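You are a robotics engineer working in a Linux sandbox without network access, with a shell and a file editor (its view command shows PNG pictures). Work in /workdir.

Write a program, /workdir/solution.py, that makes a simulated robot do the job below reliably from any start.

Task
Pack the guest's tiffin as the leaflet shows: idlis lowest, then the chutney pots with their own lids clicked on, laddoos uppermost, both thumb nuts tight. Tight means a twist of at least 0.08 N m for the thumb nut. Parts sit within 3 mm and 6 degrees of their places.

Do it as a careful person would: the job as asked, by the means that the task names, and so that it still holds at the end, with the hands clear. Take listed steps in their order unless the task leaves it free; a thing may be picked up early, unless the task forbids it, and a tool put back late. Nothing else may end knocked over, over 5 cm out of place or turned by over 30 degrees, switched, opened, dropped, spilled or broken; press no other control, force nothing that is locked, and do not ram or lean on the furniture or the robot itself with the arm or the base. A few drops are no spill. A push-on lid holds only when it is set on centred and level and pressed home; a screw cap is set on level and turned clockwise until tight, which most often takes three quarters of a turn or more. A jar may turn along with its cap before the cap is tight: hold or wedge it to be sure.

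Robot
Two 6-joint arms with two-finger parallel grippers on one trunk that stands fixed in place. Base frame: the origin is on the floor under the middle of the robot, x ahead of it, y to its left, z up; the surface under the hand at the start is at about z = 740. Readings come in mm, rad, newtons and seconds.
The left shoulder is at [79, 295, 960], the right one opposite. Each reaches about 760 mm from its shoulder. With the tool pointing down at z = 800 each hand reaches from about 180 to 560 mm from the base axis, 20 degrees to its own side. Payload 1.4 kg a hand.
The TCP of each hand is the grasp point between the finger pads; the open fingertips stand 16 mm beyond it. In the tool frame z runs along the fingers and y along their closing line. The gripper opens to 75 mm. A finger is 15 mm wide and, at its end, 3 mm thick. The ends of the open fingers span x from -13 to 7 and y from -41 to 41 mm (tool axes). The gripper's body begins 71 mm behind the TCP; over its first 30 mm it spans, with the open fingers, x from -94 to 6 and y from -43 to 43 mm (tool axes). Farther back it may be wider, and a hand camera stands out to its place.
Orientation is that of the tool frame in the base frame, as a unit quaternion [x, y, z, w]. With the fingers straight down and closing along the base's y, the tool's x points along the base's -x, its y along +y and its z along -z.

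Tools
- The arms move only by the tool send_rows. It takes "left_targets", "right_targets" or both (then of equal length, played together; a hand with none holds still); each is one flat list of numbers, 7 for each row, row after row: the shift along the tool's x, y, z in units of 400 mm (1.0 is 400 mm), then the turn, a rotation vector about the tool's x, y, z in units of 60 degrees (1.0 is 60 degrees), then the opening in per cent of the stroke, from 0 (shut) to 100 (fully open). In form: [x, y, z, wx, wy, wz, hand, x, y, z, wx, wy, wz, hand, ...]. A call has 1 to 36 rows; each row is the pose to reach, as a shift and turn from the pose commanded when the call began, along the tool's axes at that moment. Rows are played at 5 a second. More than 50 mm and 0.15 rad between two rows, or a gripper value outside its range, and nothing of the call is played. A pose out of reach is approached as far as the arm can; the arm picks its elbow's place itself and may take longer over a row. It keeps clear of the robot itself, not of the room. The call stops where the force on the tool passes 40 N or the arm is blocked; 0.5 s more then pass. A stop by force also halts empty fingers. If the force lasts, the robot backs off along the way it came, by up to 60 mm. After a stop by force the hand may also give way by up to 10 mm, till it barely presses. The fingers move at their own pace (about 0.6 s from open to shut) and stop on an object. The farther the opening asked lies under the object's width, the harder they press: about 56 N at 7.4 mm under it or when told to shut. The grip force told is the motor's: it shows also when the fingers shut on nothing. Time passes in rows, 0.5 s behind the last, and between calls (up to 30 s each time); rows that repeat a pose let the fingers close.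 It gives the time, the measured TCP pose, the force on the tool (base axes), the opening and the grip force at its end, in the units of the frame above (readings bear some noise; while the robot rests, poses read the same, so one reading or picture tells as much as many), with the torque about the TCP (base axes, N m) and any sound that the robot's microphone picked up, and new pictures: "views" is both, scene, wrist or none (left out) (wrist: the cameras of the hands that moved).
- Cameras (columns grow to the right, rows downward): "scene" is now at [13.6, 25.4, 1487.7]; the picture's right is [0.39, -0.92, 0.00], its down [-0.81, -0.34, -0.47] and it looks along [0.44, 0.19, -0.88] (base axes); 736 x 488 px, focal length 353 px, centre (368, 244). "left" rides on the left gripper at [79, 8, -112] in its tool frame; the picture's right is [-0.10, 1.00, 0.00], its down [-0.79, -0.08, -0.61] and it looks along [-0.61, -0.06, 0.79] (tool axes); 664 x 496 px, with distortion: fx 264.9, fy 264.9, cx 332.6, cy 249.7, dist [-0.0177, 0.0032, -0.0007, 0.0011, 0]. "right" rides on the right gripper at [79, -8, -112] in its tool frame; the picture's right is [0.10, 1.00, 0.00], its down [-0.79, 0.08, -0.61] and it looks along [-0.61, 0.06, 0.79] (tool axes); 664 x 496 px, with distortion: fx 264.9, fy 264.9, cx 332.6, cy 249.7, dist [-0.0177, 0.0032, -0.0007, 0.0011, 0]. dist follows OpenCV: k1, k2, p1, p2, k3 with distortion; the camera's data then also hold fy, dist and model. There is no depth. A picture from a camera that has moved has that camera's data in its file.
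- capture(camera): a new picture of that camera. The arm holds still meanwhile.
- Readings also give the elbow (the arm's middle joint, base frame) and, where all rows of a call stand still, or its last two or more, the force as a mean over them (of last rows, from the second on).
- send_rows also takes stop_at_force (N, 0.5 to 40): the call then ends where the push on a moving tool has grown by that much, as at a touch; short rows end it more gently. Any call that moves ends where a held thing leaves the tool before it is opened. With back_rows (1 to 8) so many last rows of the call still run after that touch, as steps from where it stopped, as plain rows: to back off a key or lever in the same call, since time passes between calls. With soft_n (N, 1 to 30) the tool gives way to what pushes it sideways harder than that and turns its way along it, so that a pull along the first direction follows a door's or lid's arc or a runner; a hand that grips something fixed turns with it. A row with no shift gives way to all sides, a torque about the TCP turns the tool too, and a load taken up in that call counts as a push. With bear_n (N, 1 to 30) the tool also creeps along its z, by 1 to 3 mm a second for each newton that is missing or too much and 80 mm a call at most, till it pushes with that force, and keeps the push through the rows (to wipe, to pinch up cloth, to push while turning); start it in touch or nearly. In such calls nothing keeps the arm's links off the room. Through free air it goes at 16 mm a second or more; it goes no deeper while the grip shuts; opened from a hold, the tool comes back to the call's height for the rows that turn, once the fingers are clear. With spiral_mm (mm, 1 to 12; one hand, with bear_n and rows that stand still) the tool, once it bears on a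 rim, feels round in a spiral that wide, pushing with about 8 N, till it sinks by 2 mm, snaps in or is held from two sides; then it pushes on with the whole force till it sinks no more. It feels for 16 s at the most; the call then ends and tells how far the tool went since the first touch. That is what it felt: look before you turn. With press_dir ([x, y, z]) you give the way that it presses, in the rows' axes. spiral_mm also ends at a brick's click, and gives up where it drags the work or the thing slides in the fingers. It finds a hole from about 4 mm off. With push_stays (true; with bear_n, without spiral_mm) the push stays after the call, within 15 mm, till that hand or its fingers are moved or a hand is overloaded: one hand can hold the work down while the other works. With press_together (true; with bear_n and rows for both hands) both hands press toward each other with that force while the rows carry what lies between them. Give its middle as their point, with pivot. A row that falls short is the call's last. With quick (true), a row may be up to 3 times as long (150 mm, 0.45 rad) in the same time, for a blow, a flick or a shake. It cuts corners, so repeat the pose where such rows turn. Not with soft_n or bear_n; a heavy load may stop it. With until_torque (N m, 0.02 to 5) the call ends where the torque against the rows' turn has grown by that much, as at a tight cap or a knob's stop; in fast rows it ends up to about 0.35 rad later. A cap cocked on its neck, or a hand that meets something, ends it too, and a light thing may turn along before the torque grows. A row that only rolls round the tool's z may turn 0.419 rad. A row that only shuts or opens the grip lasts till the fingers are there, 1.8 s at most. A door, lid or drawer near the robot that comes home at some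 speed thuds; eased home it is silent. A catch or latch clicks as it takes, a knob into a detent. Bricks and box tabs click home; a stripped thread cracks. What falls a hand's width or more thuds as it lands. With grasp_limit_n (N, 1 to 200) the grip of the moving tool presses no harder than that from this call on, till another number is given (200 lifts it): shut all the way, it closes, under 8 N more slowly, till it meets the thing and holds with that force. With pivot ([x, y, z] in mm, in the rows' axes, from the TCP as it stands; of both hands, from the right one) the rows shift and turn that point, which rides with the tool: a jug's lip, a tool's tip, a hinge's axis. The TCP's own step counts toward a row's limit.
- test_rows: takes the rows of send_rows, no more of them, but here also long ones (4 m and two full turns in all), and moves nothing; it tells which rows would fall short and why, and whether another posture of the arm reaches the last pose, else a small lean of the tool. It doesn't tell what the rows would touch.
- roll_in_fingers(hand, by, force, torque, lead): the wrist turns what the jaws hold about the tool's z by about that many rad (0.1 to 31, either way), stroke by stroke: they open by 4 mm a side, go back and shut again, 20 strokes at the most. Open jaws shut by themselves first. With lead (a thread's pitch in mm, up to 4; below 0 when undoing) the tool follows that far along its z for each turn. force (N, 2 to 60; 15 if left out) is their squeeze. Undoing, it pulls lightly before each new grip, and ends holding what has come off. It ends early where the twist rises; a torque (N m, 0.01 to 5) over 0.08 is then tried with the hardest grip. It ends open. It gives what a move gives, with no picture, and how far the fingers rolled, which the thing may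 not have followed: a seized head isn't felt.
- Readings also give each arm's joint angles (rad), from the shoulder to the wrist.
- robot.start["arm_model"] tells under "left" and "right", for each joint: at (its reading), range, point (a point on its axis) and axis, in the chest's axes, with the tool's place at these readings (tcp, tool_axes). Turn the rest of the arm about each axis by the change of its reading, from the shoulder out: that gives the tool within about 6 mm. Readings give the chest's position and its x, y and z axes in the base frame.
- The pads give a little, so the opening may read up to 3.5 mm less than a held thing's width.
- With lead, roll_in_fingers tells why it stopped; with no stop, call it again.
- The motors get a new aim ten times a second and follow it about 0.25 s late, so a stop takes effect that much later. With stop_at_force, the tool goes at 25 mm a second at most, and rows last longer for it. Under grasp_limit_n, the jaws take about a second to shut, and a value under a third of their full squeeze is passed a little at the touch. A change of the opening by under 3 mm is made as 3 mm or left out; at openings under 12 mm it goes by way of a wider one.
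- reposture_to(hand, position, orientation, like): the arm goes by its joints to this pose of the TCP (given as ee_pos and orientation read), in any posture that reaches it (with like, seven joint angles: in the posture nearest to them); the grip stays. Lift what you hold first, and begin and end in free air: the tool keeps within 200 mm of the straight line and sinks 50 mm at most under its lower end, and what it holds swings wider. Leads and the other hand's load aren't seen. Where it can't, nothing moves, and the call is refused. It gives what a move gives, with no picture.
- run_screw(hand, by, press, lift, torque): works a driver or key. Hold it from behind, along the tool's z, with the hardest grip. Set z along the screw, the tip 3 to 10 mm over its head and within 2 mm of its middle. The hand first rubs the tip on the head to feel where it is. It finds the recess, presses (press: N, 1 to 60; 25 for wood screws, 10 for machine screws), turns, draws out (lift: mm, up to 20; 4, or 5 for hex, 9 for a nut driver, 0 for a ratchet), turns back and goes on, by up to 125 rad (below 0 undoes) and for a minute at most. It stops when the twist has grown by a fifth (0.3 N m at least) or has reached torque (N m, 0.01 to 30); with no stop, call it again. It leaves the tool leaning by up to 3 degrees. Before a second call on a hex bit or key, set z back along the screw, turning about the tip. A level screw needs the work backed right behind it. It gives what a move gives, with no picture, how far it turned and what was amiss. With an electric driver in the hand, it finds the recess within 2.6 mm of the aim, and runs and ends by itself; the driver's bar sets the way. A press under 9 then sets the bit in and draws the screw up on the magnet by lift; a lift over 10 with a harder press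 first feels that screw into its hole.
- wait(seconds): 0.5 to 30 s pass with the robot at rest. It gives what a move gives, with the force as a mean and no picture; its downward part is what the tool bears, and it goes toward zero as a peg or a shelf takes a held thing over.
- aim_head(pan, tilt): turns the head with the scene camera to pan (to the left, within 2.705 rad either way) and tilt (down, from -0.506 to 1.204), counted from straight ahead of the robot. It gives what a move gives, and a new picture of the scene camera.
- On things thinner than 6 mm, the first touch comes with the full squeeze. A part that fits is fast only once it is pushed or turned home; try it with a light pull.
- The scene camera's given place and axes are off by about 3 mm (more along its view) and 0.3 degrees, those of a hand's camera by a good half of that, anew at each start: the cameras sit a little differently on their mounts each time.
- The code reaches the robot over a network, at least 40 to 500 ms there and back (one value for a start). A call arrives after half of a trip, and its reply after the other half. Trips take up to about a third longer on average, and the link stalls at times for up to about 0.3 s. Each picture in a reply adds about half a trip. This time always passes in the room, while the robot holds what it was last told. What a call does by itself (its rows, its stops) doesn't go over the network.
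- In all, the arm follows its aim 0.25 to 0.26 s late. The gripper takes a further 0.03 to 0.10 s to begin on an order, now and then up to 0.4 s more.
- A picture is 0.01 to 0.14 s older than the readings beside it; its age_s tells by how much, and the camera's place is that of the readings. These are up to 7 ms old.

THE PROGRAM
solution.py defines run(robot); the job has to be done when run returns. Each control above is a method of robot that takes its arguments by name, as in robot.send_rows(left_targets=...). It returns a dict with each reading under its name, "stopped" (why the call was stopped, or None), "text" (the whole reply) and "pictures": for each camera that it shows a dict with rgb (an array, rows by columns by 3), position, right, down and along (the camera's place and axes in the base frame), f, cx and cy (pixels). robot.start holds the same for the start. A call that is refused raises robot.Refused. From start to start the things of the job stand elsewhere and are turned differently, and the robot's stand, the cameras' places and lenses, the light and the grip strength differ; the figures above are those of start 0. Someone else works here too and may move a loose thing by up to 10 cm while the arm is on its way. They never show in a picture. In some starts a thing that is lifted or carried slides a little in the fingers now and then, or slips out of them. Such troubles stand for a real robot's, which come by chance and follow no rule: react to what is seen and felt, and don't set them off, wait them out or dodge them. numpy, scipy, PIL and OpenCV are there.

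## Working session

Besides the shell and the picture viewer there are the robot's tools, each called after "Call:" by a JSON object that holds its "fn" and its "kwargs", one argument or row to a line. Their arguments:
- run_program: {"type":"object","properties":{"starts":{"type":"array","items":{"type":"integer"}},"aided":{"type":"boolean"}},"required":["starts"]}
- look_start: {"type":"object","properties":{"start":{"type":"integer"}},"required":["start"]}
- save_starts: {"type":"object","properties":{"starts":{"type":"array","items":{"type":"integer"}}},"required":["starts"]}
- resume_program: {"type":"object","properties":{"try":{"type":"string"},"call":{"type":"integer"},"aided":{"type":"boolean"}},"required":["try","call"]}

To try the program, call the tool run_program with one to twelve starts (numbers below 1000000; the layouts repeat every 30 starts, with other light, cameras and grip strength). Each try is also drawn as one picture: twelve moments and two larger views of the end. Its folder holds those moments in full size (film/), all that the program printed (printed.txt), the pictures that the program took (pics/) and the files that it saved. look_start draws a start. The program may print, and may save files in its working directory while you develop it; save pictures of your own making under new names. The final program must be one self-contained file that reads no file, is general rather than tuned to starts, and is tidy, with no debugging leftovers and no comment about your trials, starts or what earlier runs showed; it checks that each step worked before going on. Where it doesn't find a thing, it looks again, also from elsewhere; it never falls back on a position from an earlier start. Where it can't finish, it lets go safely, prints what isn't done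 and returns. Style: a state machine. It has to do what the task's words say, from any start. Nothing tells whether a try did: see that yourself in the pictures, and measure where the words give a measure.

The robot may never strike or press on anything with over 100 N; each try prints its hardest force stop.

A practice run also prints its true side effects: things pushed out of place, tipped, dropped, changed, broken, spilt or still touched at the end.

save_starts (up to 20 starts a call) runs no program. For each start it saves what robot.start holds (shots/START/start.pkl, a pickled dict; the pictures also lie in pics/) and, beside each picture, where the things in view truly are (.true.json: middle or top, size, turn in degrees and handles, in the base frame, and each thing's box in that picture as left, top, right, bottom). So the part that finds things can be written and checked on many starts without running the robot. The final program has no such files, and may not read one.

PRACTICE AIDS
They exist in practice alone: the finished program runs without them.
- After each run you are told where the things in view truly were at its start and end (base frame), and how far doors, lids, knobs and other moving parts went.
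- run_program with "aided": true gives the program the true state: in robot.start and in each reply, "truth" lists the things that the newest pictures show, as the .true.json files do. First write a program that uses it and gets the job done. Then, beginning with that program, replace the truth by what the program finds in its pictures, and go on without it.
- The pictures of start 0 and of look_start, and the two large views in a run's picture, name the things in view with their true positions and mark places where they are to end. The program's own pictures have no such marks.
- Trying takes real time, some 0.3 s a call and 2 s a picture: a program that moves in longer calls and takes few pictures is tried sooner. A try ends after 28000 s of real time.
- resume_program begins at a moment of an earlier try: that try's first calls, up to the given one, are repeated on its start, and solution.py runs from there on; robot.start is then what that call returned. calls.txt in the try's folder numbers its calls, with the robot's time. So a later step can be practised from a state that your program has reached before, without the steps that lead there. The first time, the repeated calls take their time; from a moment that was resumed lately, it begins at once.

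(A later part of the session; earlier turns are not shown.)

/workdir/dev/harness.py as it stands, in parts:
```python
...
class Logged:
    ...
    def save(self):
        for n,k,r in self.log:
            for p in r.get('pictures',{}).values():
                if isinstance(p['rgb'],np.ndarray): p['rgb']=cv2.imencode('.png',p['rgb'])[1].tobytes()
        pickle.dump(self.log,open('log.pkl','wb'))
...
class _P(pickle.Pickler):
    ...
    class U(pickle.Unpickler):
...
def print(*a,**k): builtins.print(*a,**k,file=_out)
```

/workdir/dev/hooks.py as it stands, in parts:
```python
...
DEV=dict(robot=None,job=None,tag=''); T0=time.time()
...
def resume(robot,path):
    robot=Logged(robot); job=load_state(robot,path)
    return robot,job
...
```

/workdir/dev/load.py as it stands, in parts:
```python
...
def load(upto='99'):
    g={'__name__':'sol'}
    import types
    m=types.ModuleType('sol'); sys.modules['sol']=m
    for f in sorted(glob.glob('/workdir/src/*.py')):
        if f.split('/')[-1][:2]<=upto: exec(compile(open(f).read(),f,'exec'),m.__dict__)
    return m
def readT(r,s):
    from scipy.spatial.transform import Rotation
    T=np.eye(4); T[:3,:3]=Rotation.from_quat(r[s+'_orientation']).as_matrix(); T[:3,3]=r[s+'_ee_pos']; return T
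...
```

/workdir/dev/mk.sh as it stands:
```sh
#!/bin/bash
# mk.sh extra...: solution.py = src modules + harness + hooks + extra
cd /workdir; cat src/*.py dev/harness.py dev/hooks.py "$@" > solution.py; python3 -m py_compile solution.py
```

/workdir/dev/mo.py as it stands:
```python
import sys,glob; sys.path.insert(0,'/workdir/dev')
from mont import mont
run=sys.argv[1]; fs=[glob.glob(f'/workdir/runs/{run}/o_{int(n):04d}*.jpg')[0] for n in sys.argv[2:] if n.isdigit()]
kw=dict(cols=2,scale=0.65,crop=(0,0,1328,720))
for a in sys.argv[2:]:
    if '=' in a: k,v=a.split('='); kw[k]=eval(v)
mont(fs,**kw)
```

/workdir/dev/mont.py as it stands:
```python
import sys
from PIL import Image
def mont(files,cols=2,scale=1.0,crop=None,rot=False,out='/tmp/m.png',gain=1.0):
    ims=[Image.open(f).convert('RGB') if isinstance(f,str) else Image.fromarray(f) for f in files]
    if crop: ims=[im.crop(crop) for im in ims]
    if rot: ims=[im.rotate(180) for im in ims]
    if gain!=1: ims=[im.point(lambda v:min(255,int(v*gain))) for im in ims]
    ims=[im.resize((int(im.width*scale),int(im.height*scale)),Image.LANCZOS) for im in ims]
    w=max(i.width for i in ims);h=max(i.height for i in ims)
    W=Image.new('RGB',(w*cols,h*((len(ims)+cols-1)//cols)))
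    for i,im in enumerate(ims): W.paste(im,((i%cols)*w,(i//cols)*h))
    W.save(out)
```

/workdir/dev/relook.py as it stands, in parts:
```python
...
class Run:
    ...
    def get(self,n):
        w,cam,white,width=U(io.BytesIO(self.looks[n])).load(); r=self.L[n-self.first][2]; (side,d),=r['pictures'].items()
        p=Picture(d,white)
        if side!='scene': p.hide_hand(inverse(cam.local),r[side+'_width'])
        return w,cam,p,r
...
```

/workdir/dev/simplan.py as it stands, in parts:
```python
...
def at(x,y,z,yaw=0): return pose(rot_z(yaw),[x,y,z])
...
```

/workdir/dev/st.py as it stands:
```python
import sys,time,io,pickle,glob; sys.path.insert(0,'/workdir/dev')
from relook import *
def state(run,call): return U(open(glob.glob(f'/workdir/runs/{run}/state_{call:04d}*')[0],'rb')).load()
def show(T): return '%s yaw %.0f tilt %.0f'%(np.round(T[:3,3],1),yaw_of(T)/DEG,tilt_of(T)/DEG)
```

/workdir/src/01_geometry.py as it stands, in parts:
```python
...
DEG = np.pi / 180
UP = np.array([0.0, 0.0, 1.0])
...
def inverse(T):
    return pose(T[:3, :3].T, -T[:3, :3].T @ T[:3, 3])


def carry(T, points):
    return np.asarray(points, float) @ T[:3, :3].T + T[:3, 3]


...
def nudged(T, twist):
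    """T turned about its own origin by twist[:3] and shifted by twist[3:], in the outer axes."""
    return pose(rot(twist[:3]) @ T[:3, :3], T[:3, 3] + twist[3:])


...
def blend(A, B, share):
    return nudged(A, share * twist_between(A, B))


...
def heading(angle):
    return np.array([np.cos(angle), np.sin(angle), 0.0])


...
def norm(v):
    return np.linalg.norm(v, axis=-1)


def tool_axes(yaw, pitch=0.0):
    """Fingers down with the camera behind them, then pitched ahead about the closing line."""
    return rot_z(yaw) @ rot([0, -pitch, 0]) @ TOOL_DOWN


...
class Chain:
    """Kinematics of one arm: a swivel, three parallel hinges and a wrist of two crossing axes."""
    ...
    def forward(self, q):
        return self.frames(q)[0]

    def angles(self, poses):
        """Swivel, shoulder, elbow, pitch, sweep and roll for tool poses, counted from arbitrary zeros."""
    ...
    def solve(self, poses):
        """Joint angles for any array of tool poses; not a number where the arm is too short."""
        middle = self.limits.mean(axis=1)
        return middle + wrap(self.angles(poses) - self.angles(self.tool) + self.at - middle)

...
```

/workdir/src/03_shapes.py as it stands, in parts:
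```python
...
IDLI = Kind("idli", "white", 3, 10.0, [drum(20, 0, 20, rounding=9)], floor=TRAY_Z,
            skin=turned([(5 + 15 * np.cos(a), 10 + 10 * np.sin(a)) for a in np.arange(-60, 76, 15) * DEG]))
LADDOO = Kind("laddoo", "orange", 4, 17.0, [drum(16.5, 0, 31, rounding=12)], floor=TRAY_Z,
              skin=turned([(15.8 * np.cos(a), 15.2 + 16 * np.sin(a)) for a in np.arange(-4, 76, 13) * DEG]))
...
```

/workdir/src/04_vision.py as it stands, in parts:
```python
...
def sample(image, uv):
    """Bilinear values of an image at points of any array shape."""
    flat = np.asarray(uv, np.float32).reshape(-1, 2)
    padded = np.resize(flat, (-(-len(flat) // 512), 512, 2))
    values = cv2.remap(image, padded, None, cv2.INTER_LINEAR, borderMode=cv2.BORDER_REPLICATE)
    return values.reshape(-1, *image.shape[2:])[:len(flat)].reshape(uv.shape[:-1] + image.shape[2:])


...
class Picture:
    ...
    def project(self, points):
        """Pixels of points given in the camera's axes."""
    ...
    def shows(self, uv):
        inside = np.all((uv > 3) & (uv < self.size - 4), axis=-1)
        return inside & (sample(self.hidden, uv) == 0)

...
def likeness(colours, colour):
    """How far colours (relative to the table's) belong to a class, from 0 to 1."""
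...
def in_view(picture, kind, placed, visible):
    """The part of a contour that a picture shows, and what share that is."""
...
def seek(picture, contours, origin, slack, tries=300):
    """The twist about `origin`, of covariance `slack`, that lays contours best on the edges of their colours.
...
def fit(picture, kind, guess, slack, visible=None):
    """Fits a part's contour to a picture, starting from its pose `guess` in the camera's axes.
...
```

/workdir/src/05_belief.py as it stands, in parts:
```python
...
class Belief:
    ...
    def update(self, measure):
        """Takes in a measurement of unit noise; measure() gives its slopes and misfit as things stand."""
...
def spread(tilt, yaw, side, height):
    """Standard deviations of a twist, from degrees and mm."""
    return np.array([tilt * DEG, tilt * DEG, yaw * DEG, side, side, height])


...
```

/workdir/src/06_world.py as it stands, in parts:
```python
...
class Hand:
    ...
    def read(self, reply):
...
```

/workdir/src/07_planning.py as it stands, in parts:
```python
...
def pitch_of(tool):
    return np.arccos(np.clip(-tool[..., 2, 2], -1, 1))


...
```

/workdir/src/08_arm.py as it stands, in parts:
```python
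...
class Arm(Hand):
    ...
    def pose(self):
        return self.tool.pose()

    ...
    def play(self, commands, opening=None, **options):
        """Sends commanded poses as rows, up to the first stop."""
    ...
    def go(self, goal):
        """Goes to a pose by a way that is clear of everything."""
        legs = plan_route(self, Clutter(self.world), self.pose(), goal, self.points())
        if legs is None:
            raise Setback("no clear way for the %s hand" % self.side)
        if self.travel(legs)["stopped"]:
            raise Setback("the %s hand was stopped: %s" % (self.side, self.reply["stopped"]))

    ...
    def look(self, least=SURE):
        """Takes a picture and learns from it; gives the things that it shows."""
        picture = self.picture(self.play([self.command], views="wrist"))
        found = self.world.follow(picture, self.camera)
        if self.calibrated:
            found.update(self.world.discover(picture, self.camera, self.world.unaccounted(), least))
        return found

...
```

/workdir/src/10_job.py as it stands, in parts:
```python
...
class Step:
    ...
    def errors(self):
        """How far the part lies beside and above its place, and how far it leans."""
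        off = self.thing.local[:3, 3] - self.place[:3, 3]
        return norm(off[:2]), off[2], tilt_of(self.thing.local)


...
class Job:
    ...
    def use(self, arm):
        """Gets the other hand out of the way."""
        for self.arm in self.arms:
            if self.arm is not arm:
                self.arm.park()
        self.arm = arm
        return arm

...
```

```bash
cd /workdir && cat > /tmp/a.py <<'E'
import sys; sys.path.insert(0,'/workdir/dev')
from st import *
from mont import mont
R=Run('021_start7')
w0,cam0,p0,r0=R.get(108)
chain=cam0.parent.parent.chain
out=[]
for n in (108,110,113,116,119,122,125,129):
    w,cam,p,r=R.get(n)
    things=[t for t in w0.things if t.kind in (IDLI,LADDOO) and t.loose]
    L=cam.pose(); best=None
    # search in pitch about wrist and shifts
    cands=[]
    for dp in np.arange(-25,26,1.5)*DEG:
        for dz in np.arange(-30,90,5):
            for dx in np.arange(-40,41,10):
                a=np.cross(UP,heading(np.arctan2(L[1,2],L[0,2])))
                T=nudged(L,np.r_[a*dp,dz*UP+dx*heading(np.arctan2(L[1,2],L[0,2]))])
                uv=p.project(carry(inverse(T),[t.pose()[:3,3]+t.kind.face*UP for t in things]))
                c=sample(p.colours,uv); s=sum(likeness(c[i],t.kind.colour)*p.shows(uv[i:i+1])[0] for i,t in enumerate(things))
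                cands.append((s,T))
    cands.sort(key=lambda c:-c[0]); res=[]
    for s,T in cands[:60:6]:
        for it in range(2):
            cont=[]
            for t in things:
                P=inverse(T)@t.pose(); pts,_,nn,seen=in_view(p,t.kind,P,None)
                if seen>0.4: cont.append((t.kind.colour,carry(P,pts),nn))
            tw=seek(p,cont,np.zeros(3),np.diag(spread(2,2,8,8)**2)/(1+3*it),500); T=T@inverse(nudged(np.eye(4),tw))
        sup=[fit(p,t.kind,inverse(T)@t.pose(),np.diag(spread(.1,.1,.5,.5)**2)) for t in things]
        res.append((sum(x.support for x in sup if x),T))
    s,T=max(res,key=lambda c:c[0])
    tool=T@inverse(cam0.local); q=np.array(r['left_joint angles'])[Chain.MOVING]
    print(n,'%.1f'%s,'true tool',tool[:3,3].round(0),'pitch %.1f'%(pitch_of(tool)/DEG),'| est',cam.parent.pose()[:3,3].round(0),'%.1f'%(pitch_of(cam.parent.pose())/DEG),'| read',r['left_ee_pos'],'%.1f'%(pitch_of(readT(r,'left'))/DEG),'fk',chain.forward(q)[:3,3].round(0),'q',q,'dq',((chain.solve(tool)-q)/DEG).round(1))
print('bend offset',-chain.at[2]+chain.angles(chain.tool)[2])
E
OMP_NUM_THREADS=1 timeout 500 python3 /tmp/a.py
```

```text
108 6.6 true tool [591.  23. 814.] pitch 38.9 | est [597.  22. 813.] 39.0 | read [605.1, 30.5, 801.4] 33.2 fk [605.  30. 801.] q [ 0.45  1.18  0.77  0.62  1.52 -0.03] dq [  1.5 -10.4  19.7 -15.1   1.   -0.2]
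110 5.4 true tool [633.   3. 831.] pitch 47.4 | est [602.  19. 754.] 35.7 | read [613.2, 28.6, 744.2] 29.9 fk [613.  28. 744.] q [ 0.45  1.48  0.37  0.77  1.52 -0.03] dq [  1.6 -22.8  33.8 -28.6   1.5  -0.4]
113 6.5 true tool [603.  20. 819.] pitch 39.7 | est [613.  15. 820.] 39.6 | read [624.0, 24.0, 808.6] 33.9 fk [624.  24. 809.] q [ 0.45  1.4   0.31  0.84  1.52 -0.03] dq [  1.5 -20.7  41.2 -26.4   0.9  -0.6]
116 4.0 true tool [553.  35. 760.] pitch 34.6 | est [606.   6. 828.] 47.4 | read [618.2, 13.7, 814.5] 42.0 fk [618.  14. 814.] q [0.52 1.12 0.89 0.43 1.81 0.28] dq [ 0.9 -6.9 23.3 -9.  -1.7 -0.3]
119 5.4 true tool [595.  14. 845.] pitch 41.9 | est [599.   9. 841.] 44.4 | read [610.6, 18.6, 829.0] 39.0 fk [610.  18. 828.] q [0.52 1.12 0.81 0.57 1.81 0.28] dq [ 1.4 -7.8 12.6 -7.6  1.1  0.1]
122 1.4 true tool [621.   1. 797.] pitch 43.9 | est [606.  37. 783.] 42.4 | read [615.3, 44.9, 773.0] 38.4 fk [615.  44. 772.] q [ 0.34  1.45  0.35  0.86  1.09 -0.53] dq [  4.2 -10.1  17.8 -17.4   2.7   1.1]
125 5.3 true tool [568.  58. 834.] pitch 39.8 | est [611.  37. 831.] 44.1 | read [619.4, 44.3, 820.1] 40.0 fk [620.  44. 820.] q [ 0.34  1.36  0.36  0.9   1.09 -0.53] dq [  1.2 -26.3  48.2 -23.9   3.   -0.1]Traceback (most recent call last):
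  File "/tmp/a.py", line 29, in <module>
    tw=seek(p,cont,np.zeros(3),np.diag(spread(2,2,8,8)**2)/(1+3*it),500); T=T@inverse(nudged(np.eye(4),tw))
  File "/workdir/src/04_vision.py", line 186, in seek
    score = np.hstack(drops).mean(axis=1) / 0.12 - 0.006 * np.sum(twists @ firmness * twists, axis=1)
            ~~~~~~~~~^^^^^^^
    return _nx.concatenate(arrs, 1, dtype=dtype, casting=casting)
           ~~~~~~~~~~~~~~~^^^^^^^^^^^^^^^^^^^^^^^^^^^^^^^^^^^^^^^
ValueError: need at least one array to concatenate
```

```bash
cd /workdir && cat > /tmp/a.py <<'E'
import sys; sys.path.insert(0,'/workdir/dev')
from st import *
R=Run('021_start7')
w0,cam0,p0,r0=R.get(108)
chain=cam0.parent.parent.chain
print('bend offset',-chain.at[2]+chain.angles(chain.tool)[2]); print(chain.points, chain.wrist, chain.tool[:3,3])
for n in range(113,131):
    name,kw,r=R.L[n]
    print(n,name,r['clock'],r['left_ee_pos'],r['left_joint angles'],r['left_ft_force'],len(kw.get('left_targets',[]))//7)
print(R.L[126][2]['text'])
E
OMP_NUM_THREADS=1 timeout 500 python3 /tmp/a.py; ls runs/021_start7/ | grep -v "^o_\|^state"; ls runs/021_start7/film;  python3 dev/mo.py 021_start7 116 119 122 125 129 134 scale=0.45 "crop=(0,0,1328,992)" cols=3
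```

```text
bend offset -0.23995118153437578
[[  60.12  299.98  919.1 ]
 [  79.32  294.27  960.  ]
 [ 178.11  264.73 1203.  ]
 [ 419.78  192.53 1208.7 ]
 [ 457.67  181.32 1134.7 ]
 [ 419.78  192.53 1099.4 ]] [ 419.78  192.56 1134.69] [375.78 192.55 968.4 ]
113 send_rows 239.1 [624.0, 24.0, 808.6] [0.445, 1.395, 0.0, 0.311, 0.845, 1.525, -0.031] [-5.1, 1.1, 1.8] 1
114 send_rows 241.8 [624.1, 24.0, 808.7] [0.445, 1.396, 0.0, 0.309, 0.845, 1.525, -0.031] [-4.8, 2.7, 0.9] 1
115 send_rows 243.8 [618.3, 13.9, 811.7] [0.518, 1.129, 0.0, 0.885, 0.428, 1.81, 0.279] [-15.1, 8.5, 2.0] 7
116 send_rows 244.6 [618.2, 13.7, 814.5] [0.518, 1.124, 0.0, 0.887, 0.431, 1.81, 0.279] [-15.4, 9.0, 0.9] 1
117 send_rows 246.0 [611.9, 17.4, 802.4] [0.518, 1.138, 0.0, 0.89, 0.45, 1.81, 0.279] [-14.9, 8.6, 1.3] 2
118 send_rows 248.0 [610.6, 18.6, 828.9] [0.517, 1.121, 0.0, 0.81, 0.567, 1.808, 0.278] [1.1, -1.0, -0.3] 7
119 send_rows 248.7 [610.6, 18.6, 829.0] [0.517, 1.121, 0.0, 0.81, 0.567, 1.808, 0.278] [1.6, 0.0, -1.3] 1
120 send_rows 250.9 [610.6, 18.5, 829.1] [0.517, 1.121, 0.0, 0.81, 0.567, 1.808, 0.278] [0.4, -0.7, -2.5] 1
121 send_rows 254.2 [616.2, 44.8, 776.6] [0.337, 1.44, 0.0, 0.354, 0.859, 1.087, -0.531] [7.8, -2.8, -1.1] 13
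122 send_rows 254.9 [615.3, 44.9, 773.0] [0.337, 1.447, 0.0, 0.354, 0.859, 1.087, -0.531] [9.4, -3.0, -3.2] 1
123 send_rows 256.7 [619.7, 43.5, 779.3] [0.337, 1.436, 0.0, 0.354, 0.843, 1.087, -0.531] [8.9, -3.2, -2.8] 2
124 send_rows 258.7 [619.5, 44.4, 820.0] [0.335, 1.356, 0.0, 0.363, 0.897, 1.087, -0.531] [0.3, -1.2, -1.7] 7
125 send_rows 259.5 [619.4, 44.3, 820.1] [0.335, 1.356, 0.0, 0.363, 0.897, 1.087, -0.531] [0.4, 0.7, -1.7] 1
126 send_rows 267.9 [414.4, 297.7, 1216.0] [0.002, -0.377, 0.0, 1.655, 0.614, 1.566, 0.019] [-1.0, -0.7, -4.7] 24
127 send_rows 268.8 [414.4, 297.9, 1212.8] [0.0, -0.377, 0.0, 1.663, 0.614, 1.566, 0.019] [-1.1, 0.4, -7.6] 2
128 send_rows 270.8 [412.9, 298.1, 1254.1] [0.0, -0.293, 0.0, 1.419, 0.768, 1.566, 0.019] [-3.9, -0.7, -9.5] 7
129 send_rows 271.6 [412.2, 298.1, 1258.7] [0.0, -0.293, 0.0, 1.408, 0.768, 1.566, 0.019] [-1.8, -0.3, -7.0] 1
130 send_rows 273.4 [406.7, 300.7, 1249.5] [-0.002, -0.384, 0.0, 1.567, 0.642, 1.576, 0.023] [0.5, -0.7, 1.8] 4
clock: 267.9
left_ee_pos: [414.4, 297.7, 1216.0]
left_orientation: [-0.006, 0.811, -0.008, 0.584]
left_ft_force: [-1.0, -0.7, -4.7]
left_ft_torque: [-0.02, 0.04, 0.0]
left_width: 51.8
left_grip_force: 0.2
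left_joint angles: [0.002, -0.377, 0.0, 1.655, 0.614, 1.566, 0.019]
left_elbow: [-17.0, 300.0, 1205.0]
right_ee_pos: [393.0, -301.1, 1272.0]
right_orientation: [-0.013, 0.762, -0.027, 0.647]
right_ft_force: [0.0, -0.6, 0.8]
right_ft_torque: [0.04, 0.01, -0.03]
right_width: 25.9
right_grip_force: 0.1
right_joint angles: [0.03, -0.449, 0.0, 1.592, 0.592, 1.625, -0.049]
right_elbow: [-35.1, -302.8, 1197.9]
left joints allow a turn about the tool's z of: [2.094, -2.094]
chest position: [0.0, -0.0, 960.0]
chest axes: [[1.0, 0.0, 0.0], [0.0, 1.0, 0.0], [0.0, 0.0, 1.0]]
head pan, tilt: [-0.15, 1.002]
stops so far: 1
stopped in row 24 (left hand): the arm was blocked; the commanded pose is now the measured one
calls.txt
film
film.png
log.pkl
looks.pkl
out.txt
pics
printed.txt
solution.py
00_0s.png
01_48s.png
02_137s.png
03_225s.png
04_400s.png
05_574s.png
06_739s.png
07_818s.png
08_964s.png
09_1086s.png
10_1178s.png
11_1242s.png
```

View /tmp/m.png

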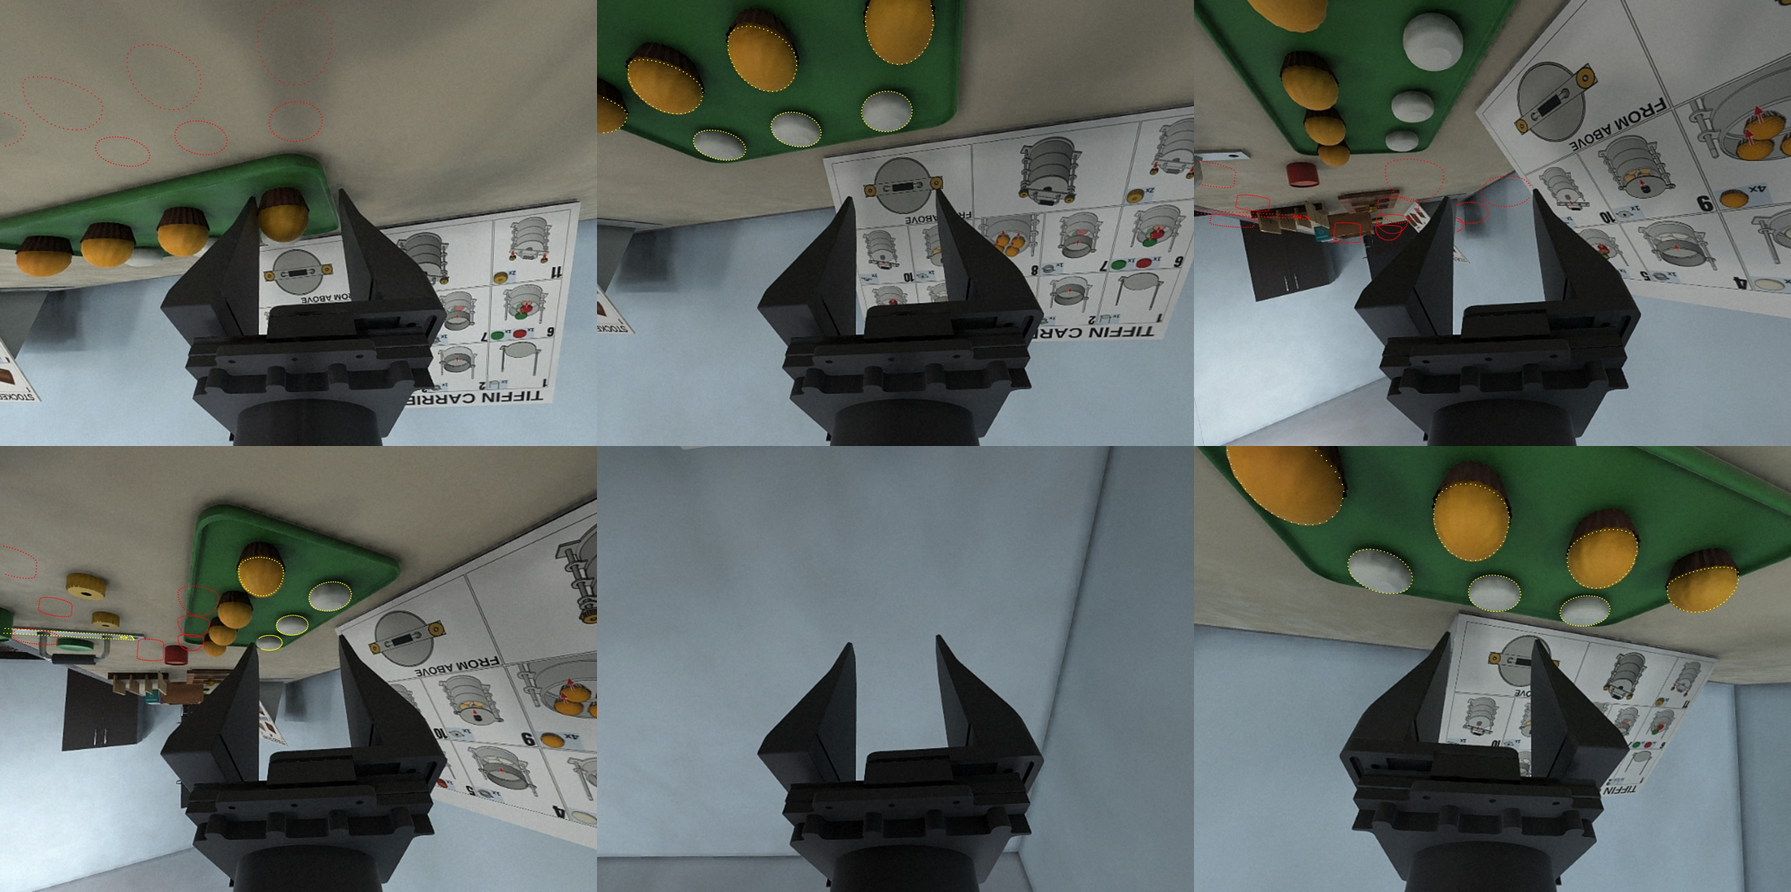

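```bash
cd /workdir && cat > /tmp/a.py <<'E'
import sys,json; sys.path.insert(0,'/workdir/dev')
from st import *
for run in ('021_start0','021_start7','021_start20','021_start21','016_start2'):
    f=sorted(glob.glob(f'/workdir/runs/{run}/state_*')); f=f[min(3,len(f)-1)]
    j=U(open(f,'rb')).load()
    print(run,f.split('/')[-1],[ (a.side,(a.linkage.errors[:12]/DEG).round(1),a.linkage.errors[12:].round(1)) for a in j.arms])
import collections
D=collections.defaultdict(list)
for s in range(30):
    T=json.load(open(glob.glob(f'/workdir/shots/{s}/pics/*scene*.true.json')[0]))
    T=T if isinstance(T,list) else T.get('things',T)
    m=collections.defaultdict(float)
    for t in T:
        c=t.get('centre') or t.get('middle')
        if c is None: continue
        d=min(np.hypot(c[0]-60,c[1]-y) for y in (300,-300)); m[t['name']]=max(m[t['name']],d)
    for k,v in m.items(): D[k].append((int(v),s))
for k,v in D.items(): print(k,len(v),sorted(v,reverse=True)[:(30 if 'tiffin lid' in k else 6)])
E
OMP_NUM_THREADS=1 timeout 500 python3 /tmp/a.py
```

```text
021_start0 state_0092_1choose.pkl [('left', array([-0.3,  0.6,  0. ,  2.5,  1. , -0. ,  0.3,  1.4,  0.2,  0.1,  0.1, -1.1]), array([-1.5, -2.1, -0.4])), ('right', array([-0.1,  0.2,  0.5,  3. , -1.1, -1.5,  0.3,  1.1,  0.1,  0.1, -0.1, -1. ]), array([ 1.7,  0.8, -1. ]))]
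021_start7 state_0105_2choose.pkl [('left', array([ 0.2, -0.1, -0. , -6.6, -0. , -1.3,  0.4,  0.8,  0.3,  0.1,  0.2, -0.2]), array([-0.2,  1.7,  5.9])), ('right', array([ 0.1,  0.3,  0.1,  0.5, -1.9,  3.3,  0.4,  1.1,  0.1,  0.1, -0.1, -1.1]), array([-0.7, -5.2, -0.1]))]
021_start20 state_0111_2choose.pkl [('left', array([-0.1,  0.3,  0.1,  0.4, -0.1, -3.5,  0.5,  1. ,  0.3,  0.1,  0.1, -1. ]), array([-0. , -0.5,  1.5])), ('right', array([ 0. ,  0.4,  0.4,  2.1,  0.4, -1.9,  0.4,  1.1,  0. ,  0.1,  0. , -1.4]), array([ 0.9,  2.6, -1. ]))]
021_start21 state_0114_2choose.pkl [('left', array([-0. ,  0.5, -0.2, -1.3, -2. , -0.6,  0.4,  1.4,  0.4,  0.1,  0. , -1.2]), array([0.2, 2.9, 1. ])), ('right', array([ 0.1, -0.2,  0.1,  1.8,  2.7,  1. ,  0.3,  1.2,  0. ,  0.1,  0.4, -0.2]), array([0.7, 1.3, 0.9]))]
016_start2 state_0111_2choose.pkl [('left', array([ 0. ,  0.5,  0.2, -1.3,  0.3,  4.6,  0.4,  1.4,  0.3,  0.1,  0. , -1.4]), array([2.7, 4.5, 0.2])), ('right', array([ 0. ,  0.3,  0.1, -2.1,  3.5, -1.7,  0.4,  1.2,  0.1,  0.1,  0.3, -1. ]), array([2.5, 4.9, 2. ]))]
tiffin frame 30 [(558, 28), (537, 9), (520, 22), (519, 23), (513, 17), (489, 21)]
tiffin tin 30 [(552, 9), (506, 7), (505, 26), (505, 1), (502, 20), (496, 14)]
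tiffin lid 30 [(717, 20), (688, 14), (665, 23), (663, 10), (655, 29), (645, 26), (645, 17), (639, 9), (636, 24), (631, 16), (627, 28), (624, 7), (619, 3), (610, 1), (605, 12), (592, 27), (589, 0), (588, 13), (587, 4), (572, 6), (571, 2), (562, 25), (560, 15), (555, 5), (545, 18), (539, 22), (525, 8), (519, 11), (483, 21), (471, 19)]
tiffin handle 30 [(607, 22), (381, 10), (370, 17), (333, 9), (328, 21), (327, 20)]
small idli 30 [(641, 7), (631, 1), (593, 10), (572, 26), (564, 29), (563, 27)]
laddoo 30 [(565, 7), (565, 1), (528, 10), (519, 27), (517, 26), (504, 29)]
green chutney pot 30 [(644, 22), (571, 6), (542, 14), (509, 18), (490, 13), (478, 24)]
red chutney pot 30 [(534, 13), (495, 29), (442, 7), (415, 16), (400, 18), (395, 14)]
thumb nut 30 [(542, 14), (516, 26), (481, 18), (451, 7), (423, 22), (422, 28)]
```

```bash
cd /workdir && ls runs/021_start7/state* runs/021_start0/state* | head -20; cat > dev/x4.py <<'E'
def find_state(robot):
    clock=robot.start['clock']; tcp=np.array(robot.start['left_ee_pos']); best=[]
    for run,call in RESUME:
        r=pickle.load(open(f'/workdir/runs/{run}/log.pkl','rb'))
        try: first=int(open(f'/workdir/runs/{run}/first.txt').read())
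        except OSError: first=0
        r=r[call-first][2]; best.append((abs(r['clock']-clock)/3+norm(tcp-r['left_ee_pos'])+norm(np.array(robot.start['right_ee_pos'])-r['right_ee_pos']),run,call))
    _,run,call=min(best); open('first.txt','w').write(str(call))
    return resume(robot,glob.glob(f'/workdir/runs/{run}/state_{call:04d}*')[0])
RESUME=[('021_start7',24),('021_start0',24)]
def run(robot):
    robot,job=find_state(robot); DEV.update(robot=robot,job=job)
    try:
        for arm in job.arms:
            job.use(arm); sw=(-25 if arm.side=='left' else 25)*DEG
            def at(r): return pose(tool_axes(sw,10*DEG),arm.chain.base*[1,1,0]+r*heading(sw)+1000*UP)
            rs=np.arange(300,600,0.5); b=arm.chain.solve(np.array([at(r) for r in rs]))[:,2]-0.24
            def P(bend): return at(rs[np.nanargmin(abs(b-bend))])
            arm.go(P(1.3)); arm.look()
            def visit(bend,rows,pics):
                s=arm.command; arm.play([blend(s,P(bend),(k+1)/rows) for k in range(rows)],views='wrist')
                for k in range(pics): arm.play([arm.command],views='wrist')
                print(robot.n,arm.side,bend)
            visit(1.3,2,1)
            for bend in (1.1,0.9,0.75,0.6,0.5,0.4,0.3,0.2): visit(bend,3,2)
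            visit(0.9,3,4); visit(0.3,3,4); visit(0.9,20,2); visit(0.3,20,2); visit(0.6,3,3); visit(1.3,3,3)
    except Exception: print(traceback.format_exc())
    robot.save()
E
```

```text
runs/021_start0/state_0025_0choose.pkl
runs/021_start0/state_0049_0choose.pkl
runs/021_start0/state_0069_0choose.pkl
runs/021_start0/state_0092_1choose.pkl
runs/021_start0/state_0126_2choose.pkl
runs/021_start0/state_0209_2choose.pkl
runs/021_start0/state_0295_2choose.pkl
runs/021_start7/state_0025_0choose.pkl
runs/021_start7/state_0045_0choose.pkl
runs/021_start7/state_0068_1choose.pkl
runs/021_start7/state_0105_2choose.pkl
runs/021_start7/state_0113_2choose.pkl
runs/021_start7/state_0119_2choose.pkl
runs/021_start7/state_0131_2choose.pkl
runs/021_start7/state_0211_2choose.pkl
runs/021_start7/state_0271_2choose.pkl
```

```bash
cd /workdir && sed -i 's/,24)/,25)/g' dev/x4.py && dev/mk.sh dev/x4.py && sed -n 24,28p runs/021_start7/calls.txt
```

```text
24 72.3 s send_rows
25 73.0 s send_rows
26 78.8 s send_rows
27 80.3 s send_rows
28 86.3 s send_rows
```

Call:
{"fn": "resume_program", "kwargs": {
  "try": "021_start7",
  "call": 25,
  "aided": true
}}

```text
start 7: the program ran to its end; ended at 194 s after 105 calls; force stops 0; side effects: none; picture: runs/022_start7/film.png
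truly, at the start (base frame, mm): tiffin frame middle [468.0, 173.0, 823.0], turned 58.0 degrees; tiffin tin middle [384.0, 380.0, 763.0], turned -55.0 degrees; tiffin tin middle [563.0, 360.0, 763.0], turned -83.0 degrees; tiffin lid middle [627.0, 562.0, 752.0], turned -103.0 degrees; tiffin handle middle [322.0, 125.0, 761.0], turned 83.0 degrees; small idli middle [630.0, 5.0, 754.0], turned -91.0 degrees; small idli middle [628.0, -75.0, 754.0], turned -91.0 degrees; small idli middle [627.0, -155.0, 754.0], turned -91.0 degrees; laddoo middle [554.0, 25.0, 759.0], turned -91.0 degrees; laddoo middle [553.0, -40.0, 759.0], turned -91.0 degrees; laddoo middle [551.0, -105.0, 759.0], turned -91.0 degrees; laddoo middle [550.0, -170.0, 759.0], turned -91.0 degrees; green chutney pot middle [337.0, -149.0, 754.0], turned 2.0 degrees; red chutney pot middle [501.0, -270.0, 754.0], turned 146.0 degrees; thumb nut middle [435.0, -138.0, 746.0], turned -56.0 degrees; thumb nut middle [441.0, -58.0, 746.0], turned 153.0 degrees
truly, at the end (base frame, mm): tiffin frame middle [468.0, 173.0, 823.0], turned 58.0 degrees; tiffin tin middle [384.0, 380.0, 763.0], turned -55.0 degrees; tiffin tin middle [390.0, 647.0, 763.0], turned 105.0 degrees; tiffin tin middle [563.0, 360.0, 763.0], turned -83.0 degrees; tiffin lid middle [627.0, 562.0, 752.0], turned -103.0 degrees; tiffin handle middle [322.0, 125.0, 761.0], turned 83.0 degrees; small idli middle [630.0, 5.0, 754.0], turned -91.0 degrees; small idli middle [628.0, -75.0, 754.0], turned -91.0 degrees; small idli middle [627.0, -155.0, 754.0], turned -91.0 degrees; laddoo middle [554.0, 25.0, 759.0], turned -91.0 degrees; laddoo middle [553.0, -40.0, 759.0], turned -91.0 degrees; laddoo middle [551.0, -105.0, 759.0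], turned -91.0 degrees; laddoo middle [550.0, -170.0, 759.0], turned -91.0 degrees; green chutney pot middle [337.0, -149.0, 754.0], turned 2.0 degrees; red chutney pot middle [501.0, -270.0, 754.0], turned 146.0 degrees; thumb nut middle [435.0, -138.0, 746.0], turned -56.0 degrees
```

Call:
{"fn": "resume_program", "kwargs": {
  "try": "021_start0",
  "call": 25,
  "aided": true
}}

```text
start 0: the program ran to its end; ended at 220 s after 105 calls; force stops 0; side effects: none; picture: runs/023_start0/film.png
truly, at the start (base frame, mm): tiffin frame middle [457.0, 213.0, 823.0], turned -178.0 degrees; tiffin tin middle [296.0, 358.0, 763.0], turned -86.0 degrees; tiffin tin middle [390.0, 548.0, 763.0], turned 75.0 degrees; tiffin tin middle [445.0, 365.0, 763.0], turned -90.0 degrees; tiffin lid middle [611.0, 510.0, 752.0], turned 160.0 degrees; tiffin handle middle [317.0, 153.0, 761.0], turned -98.0 degrees; small idli middle [516.0, -49.0, 754.0], turned -89.0 degrees; small idli middle [518.0, -129.0, 754.0], turned -89.0 degrees; small idli middle [520.0, -209.0, 754.0], turned -89.0 degrees; laddoo middle [440.0, -33.0, 759.0], turned -89.0 degrees; laddoo middle [441.0, -98.0, 759.0], turned -89.0 degrees; laddoo middle [443.0, -163.0, 759.0], turned -89.0 degrees; laddoo middle [445.0, -228.0, 759.0], turned -89.0 degrees; green chutney pot middle [292.0, -209.0, 754.0], turned 111.0 degrees; red chutney pot middle [284.0, -137.0, 754.0], turned -10.0 degrees; thumb nut middle [356.0, -89.0, 746.0], turned 149.0 degrees
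truly, at the end (base frame, mm): tiffin frame middle [457.0, 213.0, 823.0], turned -178.0 degrees; tiffin tin middle [296.0, 358.0, 763.0], turned -86.0 degrees; tiffin tin middle [390.0, 548.0, 763.0], turned 75.0 degrees; tiffin tin middle [445.0, 365.0, 763.0], turned -90.0 degrees; tiffin lid middle [611.0, 510.0, 752.0], turned 160.0 degrees; tiffin handle middle [317.0, 153.0, 761.0], turned -98.0 degrees; small idli middle [516.0, -49.0, 754.0], turned -89.0 degrees; small idli middle [518.0, -129.0, 754.0], turned -89.0 degrees; small idli middle [520.0, -209.0, 754.0], turned -89.0 degrees; laddoo middle [440.0, -33.0, 759.0], turned -89.0 degrees; laddoo middle [441.0, -98.0, 759.0], turned -89.0 degrees; laddoo middle [443.0, -163.0, 759.0], turned -89.0 degrees; laddoo middle [445.0, -228.0, 759.0], turned -89.0 degrees; green chutney pot middle [292.0, -209.0, 754.0], turned 111.0 degrees; red chutney pot middle [284.0, -137.0, 754.0], turned -10.0 degrees; thumb nut middle [356.0, -89.0, 746.0], turned 149.0 degrees
```

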